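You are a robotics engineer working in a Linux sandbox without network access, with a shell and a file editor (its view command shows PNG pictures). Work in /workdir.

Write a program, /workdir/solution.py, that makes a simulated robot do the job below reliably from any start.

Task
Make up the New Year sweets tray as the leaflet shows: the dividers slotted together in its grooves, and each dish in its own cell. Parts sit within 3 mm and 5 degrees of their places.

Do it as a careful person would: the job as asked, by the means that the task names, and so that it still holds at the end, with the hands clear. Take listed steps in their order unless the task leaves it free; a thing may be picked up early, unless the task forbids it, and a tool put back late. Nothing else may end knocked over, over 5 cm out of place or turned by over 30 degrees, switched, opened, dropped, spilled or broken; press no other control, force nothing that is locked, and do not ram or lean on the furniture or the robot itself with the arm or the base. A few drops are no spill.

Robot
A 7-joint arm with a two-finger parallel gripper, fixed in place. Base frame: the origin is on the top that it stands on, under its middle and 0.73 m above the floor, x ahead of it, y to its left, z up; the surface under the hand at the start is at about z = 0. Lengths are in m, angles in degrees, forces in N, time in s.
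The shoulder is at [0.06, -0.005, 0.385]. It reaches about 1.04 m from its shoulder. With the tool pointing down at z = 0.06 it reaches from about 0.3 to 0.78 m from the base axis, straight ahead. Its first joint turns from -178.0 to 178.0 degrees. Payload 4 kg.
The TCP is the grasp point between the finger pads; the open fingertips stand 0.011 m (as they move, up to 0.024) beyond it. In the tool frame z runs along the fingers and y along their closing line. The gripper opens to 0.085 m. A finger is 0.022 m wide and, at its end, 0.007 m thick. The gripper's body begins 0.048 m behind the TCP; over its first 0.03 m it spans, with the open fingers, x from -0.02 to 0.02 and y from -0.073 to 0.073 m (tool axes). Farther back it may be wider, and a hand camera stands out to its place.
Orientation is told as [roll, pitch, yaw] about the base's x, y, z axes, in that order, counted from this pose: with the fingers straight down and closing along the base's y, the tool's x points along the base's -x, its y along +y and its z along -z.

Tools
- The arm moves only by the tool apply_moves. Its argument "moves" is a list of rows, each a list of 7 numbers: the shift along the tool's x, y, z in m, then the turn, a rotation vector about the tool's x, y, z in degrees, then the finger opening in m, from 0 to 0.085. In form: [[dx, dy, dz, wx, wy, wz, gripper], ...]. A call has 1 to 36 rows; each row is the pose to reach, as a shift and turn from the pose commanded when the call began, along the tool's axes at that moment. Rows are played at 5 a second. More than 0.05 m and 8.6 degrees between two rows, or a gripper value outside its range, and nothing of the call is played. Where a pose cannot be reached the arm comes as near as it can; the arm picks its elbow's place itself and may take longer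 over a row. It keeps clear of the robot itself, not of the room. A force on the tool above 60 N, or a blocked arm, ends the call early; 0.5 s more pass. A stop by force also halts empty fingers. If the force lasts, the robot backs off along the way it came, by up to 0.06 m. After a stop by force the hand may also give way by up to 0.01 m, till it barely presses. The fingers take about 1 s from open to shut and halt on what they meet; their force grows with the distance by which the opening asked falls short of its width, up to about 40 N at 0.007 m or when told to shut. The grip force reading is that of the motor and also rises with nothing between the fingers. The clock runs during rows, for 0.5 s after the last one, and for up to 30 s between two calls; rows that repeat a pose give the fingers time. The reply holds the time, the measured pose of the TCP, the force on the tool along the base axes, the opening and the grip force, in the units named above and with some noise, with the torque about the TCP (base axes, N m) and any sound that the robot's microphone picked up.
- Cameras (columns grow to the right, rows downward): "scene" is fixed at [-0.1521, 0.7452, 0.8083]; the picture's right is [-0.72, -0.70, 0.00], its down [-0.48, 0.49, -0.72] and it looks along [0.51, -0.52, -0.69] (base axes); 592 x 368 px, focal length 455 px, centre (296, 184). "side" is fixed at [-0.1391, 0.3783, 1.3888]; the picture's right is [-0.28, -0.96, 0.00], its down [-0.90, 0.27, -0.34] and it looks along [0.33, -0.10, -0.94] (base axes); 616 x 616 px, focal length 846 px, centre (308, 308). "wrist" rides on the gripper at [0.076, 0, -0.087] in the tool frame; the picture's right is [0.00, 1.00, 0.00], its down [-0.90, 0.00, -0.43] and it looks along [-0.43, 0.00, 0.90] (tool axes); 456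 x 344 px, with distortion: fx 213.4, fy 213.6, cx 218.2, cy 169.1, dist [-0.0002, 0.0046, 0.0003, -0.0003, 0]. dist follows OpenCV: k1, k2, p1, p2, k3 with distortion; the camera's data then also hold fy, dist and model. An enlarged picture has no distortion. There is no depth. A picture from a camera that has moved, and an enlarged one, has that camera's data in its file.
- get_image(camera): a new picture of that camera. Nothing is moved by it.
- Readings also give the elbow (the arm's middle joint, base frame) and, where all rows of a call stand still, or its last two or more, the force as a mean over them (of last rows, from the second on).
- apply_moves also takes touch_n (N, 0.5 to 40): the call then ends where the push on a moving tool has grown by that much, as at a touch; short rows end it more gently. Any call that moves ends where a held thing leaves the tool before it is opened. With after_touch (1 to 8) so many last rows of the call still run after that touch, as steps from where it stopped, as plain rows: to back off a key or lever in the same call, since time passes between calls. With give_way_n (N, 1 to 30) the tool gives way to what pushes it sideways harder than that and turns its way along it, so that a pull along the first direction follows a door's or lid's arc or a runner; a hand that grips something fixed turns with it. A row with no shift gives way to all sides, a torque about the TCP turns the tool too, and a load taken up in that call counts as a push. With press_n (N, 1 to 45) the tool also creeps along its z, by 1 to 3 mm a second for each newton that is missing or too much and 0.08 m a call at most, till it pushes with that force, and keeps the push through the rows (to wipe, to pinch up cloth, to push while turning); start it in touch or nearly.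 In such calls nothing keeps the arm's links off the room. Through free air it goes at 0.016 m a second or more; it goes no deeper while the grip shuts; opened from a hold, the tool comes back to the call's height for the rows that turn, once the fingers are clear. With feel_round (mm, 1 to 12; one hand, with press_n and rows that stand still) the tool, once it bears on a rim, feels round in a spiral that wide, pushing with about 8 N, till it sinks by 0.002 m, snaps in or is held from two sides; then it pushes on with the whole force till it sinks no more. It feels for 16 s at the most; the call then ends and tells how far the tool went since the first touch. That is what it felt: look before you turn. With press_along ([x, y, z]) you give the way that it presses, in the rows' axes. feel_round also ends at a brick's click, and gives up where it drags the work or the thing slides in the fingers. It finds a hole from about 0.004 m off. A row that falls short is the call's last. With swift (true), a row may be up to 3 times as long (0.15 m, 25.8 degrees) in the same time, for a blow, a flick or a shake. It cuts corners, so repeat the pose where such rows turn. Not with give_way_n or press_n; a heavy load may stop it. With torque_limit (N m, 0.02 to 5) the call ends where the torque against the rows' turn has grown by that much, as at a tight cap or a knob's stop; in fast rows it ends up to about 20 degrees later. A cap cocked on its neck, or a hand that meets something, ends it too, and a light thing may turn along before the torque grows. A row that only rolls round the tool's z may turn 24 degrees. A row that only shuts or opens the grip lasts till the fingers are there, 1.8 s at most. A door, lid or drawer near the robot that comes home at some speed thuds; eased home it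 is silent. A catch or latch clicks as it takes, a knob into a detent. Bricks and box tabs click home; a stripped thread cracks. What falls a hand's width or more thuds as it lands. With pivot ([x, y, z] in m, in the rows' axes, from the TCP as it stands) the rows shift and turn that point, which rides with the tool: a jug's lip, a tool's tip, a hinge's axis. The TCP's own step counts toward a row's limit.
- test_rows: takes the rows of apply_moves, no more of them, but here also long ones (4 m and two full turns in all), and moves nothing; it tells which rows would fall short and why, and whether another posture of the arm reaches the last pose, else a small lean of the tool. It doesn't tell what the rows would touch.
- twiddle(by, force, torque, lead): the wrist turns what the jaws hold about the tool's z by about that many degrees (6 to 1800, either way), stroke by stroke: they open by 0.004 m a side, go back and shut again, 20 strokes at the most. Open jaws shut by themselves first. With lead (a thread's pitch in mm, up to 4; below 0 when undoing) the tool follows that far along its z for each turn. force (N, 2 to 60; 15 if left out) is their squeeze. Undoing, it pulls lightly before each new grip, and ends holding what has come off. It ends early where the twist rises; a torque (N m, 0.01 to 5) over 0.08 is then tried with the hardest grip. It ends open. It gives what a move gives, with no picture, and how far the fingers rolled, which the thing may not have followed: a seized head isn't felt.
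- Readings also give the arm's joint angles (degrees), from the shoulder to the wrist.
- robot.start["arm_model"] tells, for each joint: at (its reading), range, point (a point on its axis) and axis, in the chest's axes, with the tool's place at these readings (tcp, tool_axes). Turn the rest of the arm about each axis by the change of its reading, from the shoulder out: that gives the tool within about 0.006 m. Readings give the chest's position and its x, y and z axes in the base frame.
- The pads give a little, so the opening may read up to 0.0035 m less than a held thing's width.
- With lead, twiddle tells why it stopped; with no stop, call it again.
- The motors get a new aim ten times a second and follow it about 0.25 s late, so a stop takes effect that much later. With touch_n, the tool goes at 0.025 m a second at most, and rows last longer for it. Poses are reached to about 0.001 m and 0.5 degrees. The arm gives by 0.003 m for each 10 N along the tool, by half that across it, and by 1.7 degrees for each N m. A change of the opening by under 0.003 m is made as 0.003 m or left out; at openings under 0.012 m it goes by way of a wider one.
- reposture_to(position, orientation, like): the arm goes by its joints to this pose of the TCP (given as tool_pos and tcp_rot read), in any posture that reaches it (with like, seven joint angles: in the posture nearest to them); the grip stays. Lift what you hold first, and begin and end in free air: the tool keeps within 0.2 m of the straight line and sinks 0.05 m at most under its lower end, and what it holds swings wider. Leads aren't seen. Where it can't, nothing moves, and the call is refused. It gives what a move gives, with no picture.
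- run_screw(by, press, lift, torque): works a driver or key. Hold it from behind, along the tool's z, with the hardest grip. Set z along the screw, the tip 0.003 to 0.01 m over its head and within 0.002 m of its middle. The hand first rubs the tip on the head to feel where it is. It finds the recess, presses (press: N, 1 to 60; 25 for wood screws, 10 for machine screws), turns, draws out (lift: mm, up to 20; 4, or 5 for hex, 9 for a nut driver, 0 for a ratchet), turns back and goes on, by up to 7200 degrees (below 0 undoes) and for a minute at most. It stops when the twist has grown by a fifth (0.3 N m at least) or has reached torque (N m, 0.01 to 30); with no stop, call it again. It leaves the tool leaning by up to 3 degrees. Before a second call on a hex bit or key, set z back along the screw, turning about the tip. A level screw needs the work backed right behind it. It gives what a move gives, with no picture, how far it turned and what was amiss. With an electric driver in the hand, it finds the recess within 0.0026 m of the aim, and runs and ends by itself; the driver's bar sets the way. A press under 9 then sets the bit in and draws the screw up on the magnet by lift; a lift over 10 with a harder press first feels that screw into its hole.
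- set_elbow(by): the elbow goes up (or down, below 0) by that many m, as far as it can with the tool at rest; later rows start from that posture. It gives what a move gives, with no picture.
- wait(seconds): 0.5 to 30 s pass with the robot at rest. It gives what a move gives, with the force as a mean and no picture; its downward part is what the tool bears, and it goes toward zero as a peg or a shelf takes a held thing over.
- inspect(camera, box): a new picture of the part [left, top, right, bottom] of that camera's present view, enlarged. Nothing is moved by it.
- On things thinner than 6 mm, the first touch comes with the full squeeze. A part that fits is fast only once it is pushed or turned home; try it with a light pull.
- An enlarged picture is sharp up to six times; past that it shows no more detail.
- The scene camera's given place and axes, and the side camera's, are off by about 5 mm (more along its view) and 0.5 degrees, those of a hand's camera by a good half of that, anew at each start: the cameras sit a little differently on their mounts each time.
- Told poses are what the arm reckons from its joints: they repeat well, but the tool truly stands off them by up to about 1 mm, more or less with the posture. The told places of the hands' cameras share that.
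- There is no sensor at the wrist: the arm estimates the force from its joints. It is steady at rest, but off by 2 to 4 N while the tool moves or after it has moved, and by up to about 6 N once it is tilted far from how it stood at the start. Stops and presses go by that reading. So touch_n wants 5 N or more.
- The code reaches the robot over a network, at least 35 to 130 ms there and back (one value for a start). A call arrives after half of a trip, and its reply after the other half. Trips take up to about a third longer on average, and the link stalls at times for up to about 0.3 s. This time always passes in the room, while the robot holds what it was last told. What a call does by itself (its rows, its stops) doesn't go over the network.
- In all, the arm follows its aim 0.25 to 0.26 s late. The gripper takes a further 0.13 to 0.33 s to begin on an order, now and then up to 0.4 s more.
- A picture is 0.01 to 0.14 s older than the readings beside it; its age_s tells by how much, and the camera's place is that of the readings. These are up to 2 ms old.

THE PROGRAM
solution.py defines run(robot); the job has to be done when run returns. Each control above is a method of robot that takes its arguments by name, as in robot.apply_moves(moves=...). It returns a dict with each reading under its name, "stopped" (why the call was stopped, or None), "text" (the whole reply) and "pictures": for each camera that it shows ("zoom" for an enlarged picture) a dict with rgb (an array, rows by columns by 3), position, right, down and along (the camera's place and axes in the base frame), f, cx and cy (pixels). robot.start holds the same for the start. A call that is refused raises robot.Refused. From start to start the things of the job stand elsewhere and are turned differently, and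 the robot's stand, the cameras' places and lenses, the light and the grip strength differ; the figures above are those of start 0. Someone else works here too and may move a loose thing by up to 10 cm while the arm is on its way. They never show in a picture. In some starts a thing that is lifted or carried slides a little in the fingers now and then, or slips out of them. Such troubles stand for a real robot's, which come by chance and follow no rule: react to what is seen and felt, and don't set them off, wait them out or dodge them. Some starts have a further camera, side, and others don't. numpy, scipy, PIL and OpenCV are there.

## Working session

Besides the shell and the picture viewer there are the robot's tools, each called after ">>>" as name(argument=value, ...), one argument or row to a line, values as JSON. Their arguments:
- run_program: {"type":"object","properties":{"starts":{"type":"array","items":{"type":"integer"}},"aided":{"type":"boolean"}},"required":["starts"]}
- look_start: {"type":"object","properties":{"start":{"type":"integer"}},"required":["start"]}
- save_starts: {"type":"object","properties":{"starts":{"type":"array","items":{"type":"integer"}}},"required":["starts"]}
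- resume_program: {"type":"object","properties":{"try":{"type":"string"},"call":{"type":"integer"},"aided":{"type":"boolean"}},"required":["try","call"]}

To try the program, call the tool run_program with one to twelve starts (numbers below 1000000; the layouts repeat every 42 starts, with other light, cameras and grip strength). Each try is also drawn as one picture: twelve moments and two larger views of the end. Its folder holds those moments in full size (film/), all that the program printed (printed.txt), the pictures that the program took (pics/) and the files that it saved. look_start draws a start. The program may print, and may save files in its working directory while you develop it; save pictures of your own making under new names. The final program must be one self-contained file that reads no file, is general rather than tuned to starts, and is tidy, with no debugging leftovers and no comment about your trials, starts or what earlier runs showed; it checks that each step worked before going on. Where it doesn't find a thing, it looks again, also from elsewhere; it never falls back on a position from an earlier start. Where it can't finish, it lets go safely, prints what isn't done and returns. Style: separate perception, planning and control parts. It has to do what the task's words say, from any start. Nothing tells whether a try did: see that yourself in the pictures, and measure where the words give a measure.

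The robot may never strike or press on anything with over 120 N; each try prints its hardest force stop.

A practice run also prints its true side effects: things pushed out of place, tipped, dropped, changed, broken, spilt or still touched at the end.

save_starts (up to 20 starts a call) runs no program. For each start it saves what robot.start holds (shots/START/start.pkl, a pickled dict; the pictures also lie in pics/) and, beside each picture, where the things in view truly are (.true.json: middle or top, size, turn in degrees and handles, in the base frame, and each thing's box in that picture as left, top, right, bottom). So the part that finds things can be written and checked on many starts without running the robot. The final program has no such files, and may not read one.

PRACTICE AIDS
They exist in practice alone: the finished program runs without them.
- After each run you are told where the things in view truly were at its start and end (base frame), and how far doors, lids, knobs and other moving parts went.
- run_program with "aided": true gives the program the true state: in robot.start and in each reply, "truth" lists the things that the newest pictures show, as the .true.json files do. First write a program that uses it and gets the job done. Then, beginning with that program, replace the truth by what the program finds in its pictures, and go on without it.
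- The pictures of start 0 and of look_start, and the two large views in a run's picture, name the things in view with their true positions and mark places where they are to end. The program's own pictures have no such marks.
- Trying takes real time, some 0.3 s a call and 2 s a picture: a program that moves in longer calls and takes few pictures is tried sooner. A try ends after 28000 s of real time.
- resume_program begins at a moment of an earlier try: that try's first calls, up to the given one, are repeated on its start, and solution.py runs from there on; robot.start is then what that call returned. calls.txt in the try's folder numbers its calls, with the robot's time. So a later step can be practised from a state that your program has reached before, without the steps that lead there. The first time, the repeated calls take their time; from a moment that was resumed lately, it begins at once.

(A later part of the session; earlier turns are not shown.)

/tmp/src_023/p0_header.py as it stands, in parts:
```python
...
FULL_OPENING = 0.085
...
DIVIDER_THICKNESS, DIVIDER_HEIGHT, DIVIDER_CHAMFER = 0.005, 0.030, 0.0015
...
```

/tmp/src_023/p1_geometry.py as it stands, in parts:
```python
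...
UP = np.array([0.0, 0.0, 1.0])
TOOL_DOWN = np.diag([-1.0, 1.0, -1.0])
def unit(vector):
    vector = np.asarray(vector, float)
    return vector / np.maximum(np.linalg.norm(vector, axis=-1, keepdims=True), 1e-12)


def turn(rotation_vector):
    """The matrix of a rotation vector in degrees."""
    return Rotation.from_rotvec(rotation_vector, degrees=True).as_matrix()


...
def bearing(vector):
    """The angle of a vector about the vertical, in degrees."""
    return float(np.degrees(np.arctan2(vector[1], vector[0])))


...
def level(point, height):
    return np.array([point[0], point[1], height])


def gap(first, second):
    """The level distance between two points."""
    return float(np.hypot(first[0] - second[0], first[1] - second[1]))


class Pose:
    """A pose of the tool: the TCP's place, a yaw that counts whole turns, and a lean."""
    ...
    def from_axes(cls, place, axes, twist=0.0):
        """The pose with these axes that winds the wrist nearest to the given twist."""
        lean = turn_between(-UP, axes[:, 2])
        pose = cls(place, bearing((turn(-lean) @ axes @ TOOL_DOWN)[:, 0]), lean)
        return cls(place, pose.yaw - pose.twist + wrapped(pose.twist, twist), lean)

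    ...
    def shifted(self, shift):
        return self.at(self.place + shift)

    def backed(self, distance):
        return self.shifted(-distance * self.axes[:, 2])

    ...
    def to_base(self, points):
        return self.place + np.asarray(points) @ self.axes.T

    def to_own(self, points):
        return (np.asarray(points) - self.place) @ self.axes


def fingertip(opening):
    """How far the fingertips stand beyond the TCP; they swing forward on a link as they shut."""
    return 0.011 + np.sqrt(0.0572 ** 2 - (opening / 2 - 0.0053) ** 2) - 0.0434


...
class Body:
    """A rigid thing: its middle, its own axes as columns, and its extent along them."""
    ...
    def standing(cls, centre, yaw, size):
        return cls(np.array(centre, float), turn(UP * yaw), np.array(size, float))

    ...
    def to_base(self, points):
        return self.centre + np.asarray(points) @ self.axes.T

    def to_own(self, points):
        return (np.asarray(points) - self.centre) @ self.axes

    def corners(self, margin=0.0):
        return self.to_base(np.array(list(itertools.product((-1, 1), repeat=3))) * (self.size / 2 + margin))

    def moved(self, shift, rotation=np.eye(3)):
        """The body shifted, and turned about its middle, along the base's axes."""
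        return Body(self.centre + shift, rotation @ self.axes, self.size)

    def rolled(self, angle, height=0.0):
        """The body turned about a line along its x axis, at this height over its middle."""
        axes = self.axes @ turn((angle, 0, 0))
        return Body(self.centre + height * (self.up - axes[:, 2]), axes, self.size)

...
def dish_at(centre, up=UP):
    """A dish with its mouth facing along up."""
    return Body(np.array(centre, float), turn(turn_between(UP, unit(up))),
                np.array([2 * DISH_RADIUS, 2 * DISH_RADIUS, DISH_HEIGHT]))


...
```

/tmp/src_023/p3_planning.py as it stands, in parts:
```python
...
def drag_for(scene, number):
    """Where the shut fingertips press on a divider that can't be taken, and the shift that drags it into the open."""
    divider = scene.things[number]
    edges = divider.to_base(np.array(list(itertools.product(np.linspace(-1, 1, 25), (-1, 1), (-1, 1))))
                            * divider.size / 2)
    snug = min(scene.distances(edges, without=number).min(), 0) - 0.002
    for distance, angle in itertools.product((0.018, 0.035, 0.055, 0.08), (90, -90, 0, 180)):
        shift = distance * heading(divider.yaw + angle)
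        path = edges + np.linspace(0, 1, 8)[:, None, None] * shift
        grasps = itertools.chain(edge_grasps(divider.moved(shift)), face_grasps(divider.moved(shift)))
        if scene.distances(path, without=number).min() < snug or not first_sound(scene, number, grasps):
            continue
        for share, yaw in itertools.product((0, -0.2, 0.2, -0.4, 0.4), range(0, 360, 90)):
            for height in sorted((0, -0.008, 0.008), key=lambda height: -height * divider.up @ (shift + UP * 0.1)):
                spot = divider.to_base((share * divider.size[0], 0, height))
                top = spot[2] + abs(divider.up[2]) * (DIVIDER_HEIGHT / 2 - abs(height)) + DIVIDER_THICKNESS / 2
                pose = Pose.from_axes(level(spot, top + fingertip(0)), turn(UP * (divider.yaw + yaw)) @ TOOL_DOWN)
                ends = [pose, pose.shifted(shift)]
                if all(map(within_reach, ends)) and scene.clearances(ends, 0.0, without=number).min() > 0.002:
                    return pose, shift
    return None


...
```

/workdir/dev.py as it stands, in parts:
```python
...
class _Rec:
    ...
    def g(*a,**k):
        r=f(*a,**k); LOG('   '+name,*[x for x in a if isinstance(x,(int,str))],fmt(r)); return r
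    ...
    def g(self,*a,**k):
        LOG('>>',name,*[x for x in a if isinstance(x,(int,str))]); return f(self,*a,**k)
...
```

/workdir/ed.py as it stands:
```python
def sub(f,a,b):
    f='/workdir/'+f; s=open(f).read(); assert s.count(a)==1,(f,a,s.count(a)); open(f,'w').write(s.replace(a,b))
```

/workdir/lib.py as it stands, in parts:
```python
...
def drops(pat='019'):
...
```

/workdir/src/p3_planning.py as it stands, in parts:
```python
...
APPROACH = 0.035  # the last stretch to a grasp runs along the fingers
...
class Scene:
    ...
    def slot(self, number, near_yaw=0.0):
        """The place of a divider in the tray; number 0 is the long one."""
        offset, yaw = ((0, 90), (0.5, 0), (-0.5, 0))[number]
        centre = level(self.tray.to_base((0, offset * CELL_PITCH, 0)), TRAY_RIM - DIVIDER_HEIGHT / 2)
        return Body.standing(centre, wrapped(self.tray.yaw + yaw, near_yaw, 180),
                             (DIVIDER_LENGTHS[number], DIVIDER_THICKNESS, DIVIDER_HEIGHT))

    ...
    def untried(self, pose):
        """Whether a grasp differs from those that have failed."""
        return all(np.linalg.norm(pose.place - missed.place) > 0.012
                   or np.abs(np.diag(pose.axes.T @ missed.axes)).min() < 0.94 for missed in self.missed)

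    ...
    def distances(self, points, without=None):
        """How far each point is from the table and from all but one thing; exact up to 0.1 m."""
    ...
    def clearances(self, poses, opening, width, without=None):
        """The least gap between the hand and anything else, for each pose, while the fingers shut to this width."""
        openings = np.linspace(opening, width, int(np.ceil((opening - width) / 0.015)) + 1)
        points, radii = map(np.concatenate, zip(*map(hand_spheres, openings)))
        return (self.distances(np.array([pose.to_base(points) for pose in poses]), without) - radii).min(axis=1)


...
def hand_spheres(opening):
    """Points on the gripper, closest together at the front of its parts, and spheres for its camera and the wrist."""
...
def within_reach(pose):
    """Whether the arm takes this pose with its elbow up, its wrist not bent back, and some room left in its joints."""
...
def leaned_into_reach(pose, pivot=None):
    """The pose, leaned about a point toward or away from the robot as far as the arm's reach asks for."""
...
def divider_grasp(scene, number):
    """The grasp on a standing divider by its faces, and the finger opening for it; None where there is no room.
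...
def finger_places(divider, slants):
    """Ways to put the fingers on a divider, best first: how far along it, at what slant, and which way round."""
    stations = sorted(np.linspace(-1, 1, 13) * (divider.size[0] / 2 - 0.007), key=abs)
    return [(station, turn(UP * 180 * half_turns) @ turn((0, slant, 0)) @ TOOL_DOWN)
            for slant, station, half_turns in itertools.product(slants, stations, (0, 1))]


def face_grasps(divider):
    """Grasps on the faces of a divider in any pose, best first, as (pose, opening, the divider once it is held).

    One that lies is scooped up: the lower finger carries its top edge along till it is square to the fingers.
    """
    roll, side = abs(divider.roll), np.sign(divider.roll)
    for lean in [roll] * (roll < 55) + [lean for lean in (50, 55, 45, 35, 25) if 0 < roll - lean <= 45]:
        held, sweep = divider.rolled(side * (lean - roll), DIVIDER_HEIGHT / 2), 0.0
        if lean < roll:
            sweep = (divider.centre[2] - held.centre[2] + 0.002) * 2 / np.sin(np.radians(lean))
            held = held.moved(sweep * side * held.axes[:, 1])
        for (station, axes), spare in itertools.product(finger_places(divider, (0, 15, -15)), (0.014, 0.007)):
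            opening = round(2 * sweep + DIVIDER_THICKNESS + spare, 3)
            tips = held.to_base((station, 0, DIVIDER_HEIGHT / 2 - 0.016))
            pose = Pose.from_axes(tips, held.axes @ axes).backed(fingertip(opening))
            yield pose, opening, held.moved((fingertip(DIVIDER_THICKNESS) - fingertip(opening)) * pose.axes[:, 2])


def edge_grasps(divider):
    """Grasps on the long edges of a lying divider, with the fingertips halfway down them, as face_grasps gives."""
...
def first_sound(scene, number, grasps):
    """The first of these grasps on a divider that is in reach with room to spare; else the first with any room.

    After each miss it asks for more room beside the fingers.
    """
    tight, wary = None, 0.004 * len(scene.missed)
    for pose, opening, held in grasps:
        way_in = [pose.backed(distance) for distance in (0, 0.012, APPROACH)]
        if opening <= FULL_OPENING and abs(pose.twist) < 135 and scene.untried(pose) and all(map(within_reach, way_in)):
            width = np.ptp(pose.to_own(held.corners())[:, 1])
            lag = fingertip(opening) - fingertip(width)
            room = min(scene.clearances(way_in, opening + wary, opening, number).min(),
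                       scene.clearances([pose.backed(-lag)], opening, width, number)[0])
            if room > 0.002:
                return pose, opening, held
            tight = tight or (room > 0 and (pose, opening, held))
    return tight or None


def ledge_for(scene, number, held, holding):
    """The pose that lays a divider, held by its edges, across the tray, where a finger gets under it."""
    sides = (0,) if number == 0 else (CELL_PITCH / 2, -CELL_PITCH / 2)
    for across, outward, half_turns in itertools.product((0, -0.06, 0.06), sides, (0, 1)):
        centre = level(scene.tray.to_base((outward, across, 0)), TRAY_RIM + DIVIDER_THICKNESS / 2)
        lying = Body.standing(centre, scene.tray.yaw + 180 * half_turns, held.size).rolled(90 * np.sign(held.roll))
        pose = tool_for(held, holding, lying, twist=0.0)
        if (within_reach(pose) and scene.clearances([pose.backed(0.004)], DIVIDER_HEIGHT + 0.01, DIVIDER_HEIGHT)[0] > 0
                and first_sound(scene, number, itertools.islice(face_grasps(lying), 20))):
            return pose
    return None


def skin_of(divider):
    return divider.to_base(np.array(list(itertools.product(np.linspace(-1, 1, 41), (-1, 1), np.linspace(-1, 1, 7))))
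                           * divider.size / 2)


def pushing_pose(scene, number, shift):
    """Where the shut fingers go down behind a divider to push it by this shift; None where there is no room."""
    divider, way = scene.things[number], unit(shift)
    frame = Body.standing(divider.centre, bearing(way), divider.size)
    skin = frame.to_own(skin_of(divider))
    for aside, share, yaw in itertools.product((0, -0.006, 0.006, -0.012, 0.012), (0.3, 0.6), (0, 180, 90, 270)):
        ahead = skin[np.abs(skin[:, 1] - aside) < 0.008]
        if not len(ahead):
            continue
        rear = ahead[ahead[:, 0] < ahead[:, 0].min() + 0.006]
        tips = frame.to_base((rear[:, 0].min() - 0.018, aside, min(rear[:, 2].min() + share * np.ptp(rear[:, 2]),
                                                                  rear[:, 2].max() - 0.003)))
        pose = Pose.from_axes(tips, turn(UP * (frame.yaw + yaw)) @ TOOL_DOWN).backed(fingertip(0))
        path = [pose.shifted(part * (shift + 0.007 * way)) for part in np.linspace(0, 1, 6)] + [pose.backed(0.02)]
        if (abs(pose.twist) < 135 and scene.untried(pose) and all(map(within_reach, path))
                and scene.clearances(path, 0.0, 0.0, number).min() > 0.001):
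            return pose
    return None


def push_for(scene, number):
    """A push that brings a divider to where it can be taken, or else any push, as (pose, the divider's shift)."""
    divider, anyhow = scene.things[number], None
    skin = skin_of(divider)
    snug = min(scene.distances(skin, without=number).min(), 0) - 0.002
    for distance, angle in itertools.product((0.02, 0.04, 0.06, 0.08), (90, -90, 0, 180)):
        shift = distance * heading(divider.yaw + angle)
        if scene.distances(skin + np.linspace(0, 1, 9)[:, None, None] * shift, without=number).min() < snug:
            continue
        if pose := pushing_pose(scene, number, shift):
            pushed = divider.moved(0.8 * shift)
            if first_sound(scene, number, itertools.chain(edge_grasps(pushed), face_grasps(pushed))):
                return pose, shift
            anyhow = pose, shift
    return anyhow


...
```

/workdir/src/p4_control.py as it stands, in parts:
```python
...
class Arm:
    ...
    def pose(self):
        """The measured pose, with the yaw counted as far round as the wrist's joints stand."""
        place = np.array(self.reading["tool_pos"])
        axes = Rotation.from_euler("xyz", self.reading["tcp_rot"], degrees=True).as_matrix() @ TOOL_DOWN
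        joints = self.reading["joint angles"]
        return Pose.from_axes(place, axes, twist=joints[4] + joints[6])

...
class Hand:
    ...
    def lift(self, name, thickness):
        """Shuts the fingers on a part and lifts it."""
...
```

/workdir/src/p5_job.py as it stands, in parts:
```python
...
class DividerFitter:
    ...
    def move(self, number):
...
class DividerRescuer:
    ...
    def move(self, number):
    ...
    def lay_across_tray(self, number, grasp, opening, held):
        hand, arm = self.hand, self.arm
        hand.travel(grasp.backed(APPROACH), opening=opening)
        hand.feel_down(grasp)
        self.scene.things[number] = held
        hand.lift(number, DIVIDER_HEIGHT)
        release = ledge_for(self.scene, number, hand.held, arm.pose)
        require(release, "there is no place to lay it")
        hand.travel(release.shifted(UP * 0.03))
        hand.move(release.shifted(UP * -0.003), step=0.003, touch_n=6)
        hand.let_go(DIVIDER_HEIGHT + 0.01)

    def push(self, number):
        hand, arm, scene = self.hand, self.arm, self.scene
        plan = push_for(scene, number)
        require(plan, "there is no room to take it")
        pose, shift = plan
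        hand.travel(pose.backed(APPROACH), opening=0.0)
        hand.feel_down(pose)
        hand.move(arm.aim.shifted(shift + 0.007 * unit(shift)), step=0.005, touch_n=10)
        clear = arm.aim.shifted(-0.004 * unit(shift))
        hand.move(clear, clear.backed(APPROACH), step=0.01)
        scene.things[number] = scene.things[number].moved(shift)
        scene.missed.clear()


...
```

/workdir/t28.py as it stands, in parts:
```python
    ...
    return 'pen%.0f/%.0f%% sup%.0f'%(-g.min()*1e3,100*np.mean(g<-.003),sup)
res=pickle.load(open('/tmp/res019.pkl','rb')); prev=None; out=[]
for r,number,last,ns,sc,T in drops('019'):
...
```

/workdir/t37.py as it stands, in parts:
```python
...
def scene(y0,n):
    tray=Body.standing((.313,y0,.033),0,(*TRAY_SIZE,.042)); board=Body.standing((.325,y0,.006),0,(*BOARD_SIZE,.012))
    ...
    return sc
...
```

```bash
cd /workdir && python3 - <<'E'
from ed import sub
f='src/p3_planning.py'
sub(f,'''            lag = fingertip(opening) - fingertip(width)
''','')
sub(f,'scene.clearances([pose.backed(-lag)], opening, width, number)[0])','scene.clearances([pose.backed(0.0015)], opening, width, number)[0])')
E
cat > t39.py <<'E'
"""rescue planner on recorded and made-up fallen dividers"""
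from lib import *
from t37 import scene
def chain(sc,n):
    out=[]; t0=time.time()
    for k in range(3):
        d=sc.things[n]
        if abs(d.roll)<1 and d.tilt<2 and divider_grasp(sc,n): out.append('std'); break
        if g:=first_sound(sc,n,face_grasps(d)): out.append('F(st%.0f t%.0f o%.0f)'%(d.to_own(g[0].place)[0]*1e3,g[0].tilt,g[1]*1e3)); break
        if g:=first_sound(sc,n,edge_grasps(d)):
            del sc.things[n]; out.append('E(st%.0f t%.0f o%.0f)'%(d.to_own(g[0].place)[0]*1e3,g[0].tilt,g[1]*1e3)+('' if ledge_for(sc,n,g[2],g[0]) else 'NOLEDGE')); break
        p=push_for(sc,n)
        if not p: out.append('STUCK'); break
        out.append('P%s'%(p[1][:2]*1e3).round()); sc.things[n]=d.moved(p[1])
    return ' '.join(out)+' %.0fs'%(time.time()-t0)
def desc(sc,d): return '%s y%.0f r%.0f p%.0f'%(((d.centre-level(sc.tray.centre,0))*1e3).round(),d.yaw,d.roll,np.degrees(np.arcsin(d.axes[2,0])))
if sys.argv[2]=='real':
    res=pickle.load(open('/tmp/res019.pkl','rb'))
    for r,number,last,ns,sc,T in drops('019'):
        d=Body(*res[r.name,number])
        if number: sc.things[0]=sc.slot(0) if d.centre[2]<.03 or gap(d.centre,sc.tray.centre)>.15 else sc.berths[0]
        sc.things[number]=d; print(number,desc(sc,d),chain(sc,number),flush=True)
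else:
    rng=np.random.default_rng(int(sys.argv[1])); k=0
    while k<22:
        y0=rng.choice([.145,.245,.345]); sc=scene(y0,0); n=rng.integers(3); size=sc.things[n].size
        for m in range(n,3): sc.things[m]=sc.berths[m]
        sc.things['pink']=dish_at((.42,y0+.19,.034)); sc.things['white']=dish_at((.32,y0+.19,.034)); sc.things['green']=dish_at((.4,y0-.36,.034))
        if rng.random()<.6:
            c=(rng.uniform(.39,.47),y0+rng.normal(0,.02),.0145) if n==0 else (rng.uniform(.3,.39),y0-rng.uniform(.12,.3),.0145)
            d=Body.standing(c,(90 if n==0 else 0)+rng.normal(0,8),size).rolled(rng.choice([-90,90]))
        else:
            t=rng.uniform(12,55); off=.015*np.sin(np.radians(t))+.0026; z=.012+.015*np.cos(np.radians(t))+.0025*np.sin(np.radians(t))
            d=Body.standing((.3955+off,y0+rng.normal(0,.015),z),90,size).rolled(-t) if n==0 else Body.standing((rng.uniform(.31,.37),y0-.12-off,z),0,size).rolled(-t)
        if sc.distances(skin_of(d),n).min()<-.0005: continue
        k+=1; sc.things[n]=d; print(n,desc(sc,d),chain(sc,n),flush=True)
E
ls /tmp/res019.pkl; (python3 t39.py 0 real > /tmp/a0 2>&1 & python3 t39.py 0 syn > /tmp/a1 2>&1; wait); cat /tmp/a0 /tmp/a1
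```

```text
/tmp/res019.pkl
0 [-14.  28.  44.] y-90 r90 p-9 F(st-111 t54 o63) 0s
1 [  52. -224.   32.] y-180 r-0 p-1 std 0s
2 [  3. -86.  54.] y179 r0 p-12 F(st-6 t3 o19) 0s
0 [65.  1. 57.] y-91 r90 p1 E(st0 t1 o42) 1s
1 [  55. -225.   40.] y-180 r0 p-1 std 0s
2 [  27. -137.   13.] y179 r90 p-0 STUCK 8s
0 [97. -0. 21.] y-90 r121 p-1 P[ -0. -80.] P[ -0. -20.] E(st53 t1 o42)NOLEDGE 21s
1 [  58. -211.   28.] y-179 r90 p-0 E(st0 t0 o42) 4s
2 [  0. -41.  69.] y-179 r0 p-0 std 0s
1 [  7. -54.  54.] y180 r-0 p-13 F(st-23 t13 o19) 0s
0 [121.  -2.  41.] y-91 r-0 p-0 std 0s
2 [  49. -240.   40.] y180 r-0 p-0 std 0s
0 [ 3. -6. 55.] y-88 r-0 p8 F(st-0 t8 o19) 0s
1 [-14.  37.  45.] y162 r90 p12 E(st-0 t12 o42) 1s
2 [  64. -288.   41.] y-180 r-0 p-0 std 0s
1 [ 10. -82.  43.] y-177 r90 p-12 F(st-35 t51 o72) 0s
0 [113.   0.  28.] y90 r-90 p-0 E(st107 t9 o37) 6s
2 [  41. -200.   42.] y-180 r-0 p-0 std 0s
0 [167.  -2.  22.] y-90 r90 p-0 E(st-0 t9 o37) 6s
1 [  38. -130.   28.] y-180 r0 p-0 F(st-57 t0 o19) 0s
2 [  26. -158.   28.] y-180 r0 p-0 std 0s
0 [56. -0. 70.] y91 r0 p-0 std 0s
1 [ 43. -90.  51.] y94 r90 p-19 F(st-46 t52 o77) 0s
2 [  6. -45.  46.] y-180 r-90 p-15 E(st-0 t15 o42) 1s
1 [  53. -131.   26.] y0 r-35 p0 F(st57 t35 o19) 0s
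0 [94.  6. 26.] y90 r-35 p0 P[ 0. 40.] F(st95 t29 o44) 13s
2 [  38. -135.   23.] y0 r-54 p0 E(st57 t6 o42) 8s
2 [   5. -130.   26.] y0 r-29 p0 P[-40.   0.] F(st-69 t29 o19) 10s
2 [  34. -128.   27.] y0 r-22 p0 F(st75 t26 o19) 1s
0 [ 96. -18.  24.] y90 r-46 p0 P[ -0. -60.] STUCK 39s
2 [  17. -147.   14.] y3 r90 p0 P[-80.  -5.] STUCK 28s
1 [  47. -156.   14.] y11 r90 p0 E(st-23 t0 o37) 3s
1 [  29. -131.   26.] y0 r-33 p0 F(st75 t36 o12) 1s
1 [  26. -134.   24.] y0 r-47 p0 P[20.  0.] F(st69 t25 o63) 16s
1 [  13. -131.   26.] y0 r-36 p0 P[-60.   0.] F(st-57 t36 o19) 12s
0 [ 91. -21.  27.] y90 r-22 p0 P[ 0. 60.] F(st107 t22 o19) 8s
1 [  19. -135.   23.] y0 r-53 p0 P[-80.   0.] P[-20.   0.] STUCK 60s
0 [96. -8. 24.] y90 r-45 p0 P[ -0. -60.] P[ 0. 60.] P[ -0. -60.] 74s
2 [  28. -134.   24.] y0 r-50 p0 P[-80.   0.] F(st-57 t35 o44) 38s
1 [   8. -129.   27.] y0 r-26 p0 P[-80.   0.] F(st-40 t29 o19) 8s
0 [95.  9. 25.] y90 r-41 p0 P[ 0. 20.] F(st112 t29 o52) 9s
1 [  12. -134.   24.] y0 r-49 p0 P[40.  0.] F(st57 t35 o43) 34s
1 [   7. -133.   25.] y0 r-43 p0 P[40.  0.] F(st57 t43 o12) 17s
2 [  32. -131.   26.] y0 r-36 p0 F(st75 t39 o12) 1s
2 [  32. -128.   27.] y0 r-20 p0 F(st75 t25 o19) 0s
2 [  27. -127.   27.] y0 r-15 p0 F(st69 t15 o12) 0s
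```

```bash
cd /workdir && python3 - <<'E'
from ed import sub
f='src/p3_planning.py'
s=open(f).read()
a=s.index('def face_grasps(divider):'); b=s.index('def ledge_for(')
s=s[:a]+'''def righted(divider):
    """The stances that the closing fingers can bring a divider to, each with how far a finger sweeps it along.

    One that lies is scooped up: the lower finger carries its top edge along till it is square to the fingers.
    One that leans is tipped upright about its foot.
    """
    roll, side = abs(divider.roll), np.sign(divider.roll)
    if roll < 55:
        yield divider, 0.0
    if 5 < roll < 45:
        yield divider.rolled(-side * roll, -DIVIDER_HEIGHT / 2), DIVIDER_HEIGHT * np.sin(np.radians(roll))
    for lean in (50, 55, 45, 35):
        if 0 < roll - lean <= 45:
            held = divider.rolled(side * (lean - roll), DIVIDER_HEIGHT / 2)
            sweep = (divider.centre[2] - held.centre[2] + 0.002) * 2 / np.sin(np.radians(lean))
            yield held.moved(sweep * side * held.axes[:, 1]), sweep


def face_grasps(divider):
    """Grasps on the faces of a divider in any pose, best first, as (pose, opening, the divider once it is held)."""
    for held, sweep in righted(divider):
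        for (station, axes), spare in itertools.product(finger_places(divider, (0, 15, -15)), (0.014, 0.007)):
            opening = round(2 * sweep + DIVIDER_THICKNESS + spare, 3)
            tips = held.to_base((station, 0, DIVIDER_HEIGHT / 2 - 0.016))
            pose = Pose.from_axes(tips, held.axes @ axes).backed(fingertip(opening))
            yield pose, opening, held.moved((fingertip(DIVIDER_THICKNESS) - fingertip(opening)) * pose.axes[:, 2])


def edge_grasps(divider):
    """Grasps on the long edges of a lying divider, with the fingertips halfway down them, as face_grasps gives."""
    slope = divider.roll - 90 * np.sign(divider.roll)
    for askew in dict.fromkeys((0, -round(np.clip(slope, -42, 42) / 3) * 3, 9, -9)):
        flat = divider.rolled(askew - 90 * np.sign(divider.roll))
        depth = DIVIDER_HEIGHT / 2 * abs(np.sin(np.radians(askew)))
        for (station, axes), spare in itertools.product(finger_places(divider, (0, 10, -10)), (0.012, 0.007)):
            opening = DIVIDER_HEIGHT + spare
            pose = Pose.from_axes(flat.to_base((station, 0, -depth)), flat.axes @ axes).backed(fingertip(opening))
            if pose.tilt < 45:
                yield pose, opening, divider.rolled(askew) if abs(askew) < 10 else divider


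def breadth(body, pose):
    """How wide a box is between the fingers."""
    return float(np.ptp(pose.to_own(body.corners())[:, 1]))


def first_sound(scene, number, grasps):
    """The first of these grasps on a divider that is in reach with room to spare; else the first with any room.

    After each miss it asks for more room beside the fingers.
    """
    tight, wary = None, 0.004 * len(scene.missed)
    for pose, opening, held in grasps:
        if not (opening <= FULL_OPENING and abs(pose.twist) < 135 and scene.untried(pose) and within_reach(pose)):
            continue
        room = scene.clearances([pose], opening, opening, number)[0]
        if room > (0.002 if tight else 0.0) and within_reach(pose.backed(APPROACH)):
            way_in = [pose.backed(distance) for distance in (0.0015, 0.012, APPROACH)]
            room = min(room, scene.clearances(way_in, opening + wary, breadth(held, pose), number).min())
            if room > 0.002:
                return pose, opening, held
            tight = tight or (room > 0 and (pose, opening, held))
    return tight or None


'''+s[b:]
open(f,'w').write(s)
sub(f,'''        pose = Pose.from_axes(tips, turn(UP * (frame.yaw + yaw)) @ TOOL_DOWN).backed(fingertip(0))
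''','''        pose = Pose.from_axes(tips, turn(UP * (frame.yaw + yaw)) @ TOOL_DOWN).backed(fingertip(0))
        pose = leaned_into_reach(leaned_into_reach(pose.shifted(stroke), tips + stroke).shifted(-stroke), tips)
        pose = pose.shifted(UP * (tips[2] - pose.to_base(hand_spheres(0.0)[0])[:, 2].min()))
''')
sub(f,'''    divider, way = scene.things[number], unit(shift)
    frame = Body.standing(divider.centre, bearing(way), divider.size)
''','''    divider = scene.things[number]
    frame = Body.standing(divider.centre, bearing(stroke), divider.size)
''')
sub(f,'''def pushing_pose(scene, number, shift):
    """Where the shut fingers go down behind a divider to push it by this shift; None where there is no room."""''','''def pushing_pose(scene, number, stroke):
    """Where the shut fingers go down behind a divider to push it with this stroke; None where there is no room."""''')
sub(f,"path = [pose.shifted(part * (shift + 0.007 * way)) for part in np.linspace(0, 1, 6)] + [pose.backed(0.02)]","path = [pose.shifted(part * stroke) for part in np.linspace(0, 1, 6)] + [pose.backed(0.02)]")
sub(f,'''or else any push, as (pose, the divider's shift)."""''','''or else any push, as (pose, stroke)."""''')
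sub(f,'''        if pose := pushing_pose(scene, number, shift):
''','''        stroke = shift + 0.007 * unit(shift)
        if pose := pushing_pose(scene, number, stroke):
''')
sub(f,'''                return pose, shift
            anyhow = pose, shift
''','''                return pose, stroke
            anyhow = pose, stroke
''')
f='src/p5_job.py'
sub(f,'''        pose, shift = plan
''','''        pose, stroke = plan
''')
sub(f,'''        hand.move(arm.aim.shifted(shift + 0.007 * unit(shift)), step=0.005, touch_n=10)
        clear = arm.aim.shifted(-0.004 * unit(shift))
''','''        hand.move(arm.aim.shifted(stroke), step=0.005, touch_n=10)
        clear = arm.aim.shifted(-0.004 * unit(stroke))
''')
sub(f,"scene.things[number].moved(shift)","scene.things[number].moved(stroke)")
sub(f,"        hand.lift(number, DIVIDER_HEIGHT)\n","        hand.lift(number, breadth(held, grasp))\n")
sub('t39.py',"sc.things[n]=d.moved(p[1])","sc.things[n]=d.moved(p[1]-.007*unit(p[1]))")
sub('t39.py',"return '%s y%.0f","return '%.3f '%sc.tray.centre[1]+'%s y%.0f")
E
(python3 t39.py 0 real > /tmp/a0 2>&1 & python3 t39.py 0 syn > /tmp/a1 2>&1; wait); grep -v std /tmp/a0; cat /tmp/a1
```

```text
0 0.145 [-14.  28.  44.] y-90 r90 p-9 F(st-111 t54 o63) 0s
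2 0.145 [  3. -86.  54.] y179 r0 p-12 F(st-6 t3 o19) 0s
0 0.246 [65.  1. 57.] y-91 r90 p1 E(st0 t1 o42) 1s
2 0.246 [  27. -137.   13.] y179 r90 p-0 STUCK 4s
0 0.296 [97. -0. 21.] y-90 r121 p-1 P[ -0. -87.] P[ -0. -27.] E(st53 t1 o42)NOLEDGE 6s
1 0.296 [  58. -211.   28.] y-179 r90 p-0 E(st0 t0 o42) 1s
1 0.247 [  7. -54.  54.] y180 r-0 p-13 F(st-23 t13 o19) 0s
0 0.344 [ 3. -6. 55.] y-88 r-0 p8 F(st-0 t8 o19) 0s
1 0.344 [-14.  37.  45.] y162 r90 p12 E(st-0 t12 o42) 0s
1 0.244 [ 10. -82.  43.] y-177 r90 p-12 F(st-35 t51 o72) 0s
0 0.244 [113.   0.  28.] y90 r-90 p-0 E(st107 t9 o37) 1s
0 0.246 [167.  -2.  22.] y-90 r90 p-0 E(st-0 t9 o37) 1s
1 0.246 [  38. -130.   28.] y-180 r0 p-0 F(st-57 t0 o19) 0s
1 0.295 [ 43. -90.  51.] y94 r90 p-19 F(st-46 t52 o77) 0s
2 0.295 [  6. -45.  46.] y-180 r-90 p-15 E(st-0 t15 o42) 0s
1 0.345 [  53. -131.   26.] y0 r-35 p0 F(st57 t35 o19) 0s
0 0.345 [94.  6. 26.] y90 r-35 p0 P[ 0. 47.] F(st89 t0 o54) 3s
2 0.245 [  38. -135.   23.] y0 r-54 p0 E(st69 t0 o42) 2s
2 0.245 [   5. -130.   26.] y0 r-29 p0 P[47.  0.] F(st69 t29 o19) 3s
2 0.245 [  34. -128.   27.] y0 r-22 p0 F(st75 t26 o19) 0s
0 0.245 [ 96. -18.  24.] y90 r-46 p0 P[ -0. -27.] E(st-106 t2 o42) 4s
2 0.145 [  17. -147.   14.] y3 r90 p0 P[27.  2.] E(st69 t0 o37) 3s
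1 0.145 [  47. -156.   14.] y11 r90 p0 E(st-23 t0 o37) 1s
1 0.145 [  29. -131.   26.] y0 r-33 p0 F(st75 t36 o12) 0s
1 0.345 [  26. -134.   24.] y0 r-47 p0 P[27.  0.] F(st57 t35 o41) 4s
1 0.145 [  13. -131.   26.] y0 r-36 p0 P[27.  0.] F(st75 t39 o12) 2s
0 0.145 [ 91. -21.  27.] y90 r-22 p0 P[ -0. -27.] F(st-107 t0 o41) 3s
1 0.245 [  19. -135.   23.] y0 r-53 p0 P[27.  0.] E(st69 t1 o42) 5s
0 0.245 [96. -8. 24.] y90 r-45 p0 P[ -0. -47.] E(st-106 t3 o42) 6s
2 0.245 [  28. -134.   24.] y0 r-50 p0 P[27.  0.] F(st57 t35 o44) 4s
1 0.145 [   8. -129.   27.] y0 r-26 p0 P[47.  0.] F(st57 t26 o19) 2s
0 0.245 [95.  9. 25.] y90 r-41 p0 P[ 0. 27.] F(st106 t0 o58) 2s
1 0.345 [  12. -134.   24.] y0 r-49 p0 P[47.  0.] F(st57 t35 o43) 7s
1 0.345 [   7. -133.   25.] y0 r-43 p0 P[47.  0.] F(st57 t43 o12) 4s
2 0.145 [  32. -131.   26.] y0 r-36 p0 F(st75 t39 o12) 0s
2 0.145 [  32. -128.   27.] y0 r-20 p0 F(st75 t25 o19) 0s
2 0.145 [  27. -127.   27.] y0 r-15 p0 F(st69 t15 o12) 0s
```

```bash
cd /workdir && ls && wc -l src/*.py && cat build.sh
```

```text
__pycache__
base.py
build.sh
dev.py
dumptruth.py
e1.py
e2.py
e3.py
e4.py
e5.py
e6.py
ed.py
ev.py
ev2.py
lf.sh
lg.sh
lib.py
mont.py
pics
probe.py
runs
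shots
sm.sh
solution.py
src
start0
t1.py
t10.py
t11.py
t12.py
t13.py
t14.py
t15.py
t16.py
t17.py
t18.py
t19.py
t2.py
t20.py
t21.py
t22.py
t23.py
t24.py
t25.py
t26.py
t27.py
t28.py
t29.py
t3.py
t30.py
t31.py
t32.py
t33.py
t34.py
t35.py
t36.py
t37.py
t38.py
t39.py
t4.py
t5.py
t6.py
t7.py
t8.py
t9.py
t9b.py
tr.py
v
x_drop.py
x_slip.py
   42 src/p0_header.py
  204 src/p1_geometry.py
  266 src/p2a_camera.py
  213 src/p2b_things.py
  123 src/p2c_dishes.py
  138 src/p2d_fallen.py
  434 src/p3_planning.py
  207 src/p4_control.py
  416 src/p5_job.py
 2043 total
#!/bin/sh
cd /workdir
if [ "$1" = final ]; then cat src/p*.py > solution.py; else cat src/p*.py dev.py > solution.py; fi
python3 -m py_compile solution.py && wc -l solution.py
```

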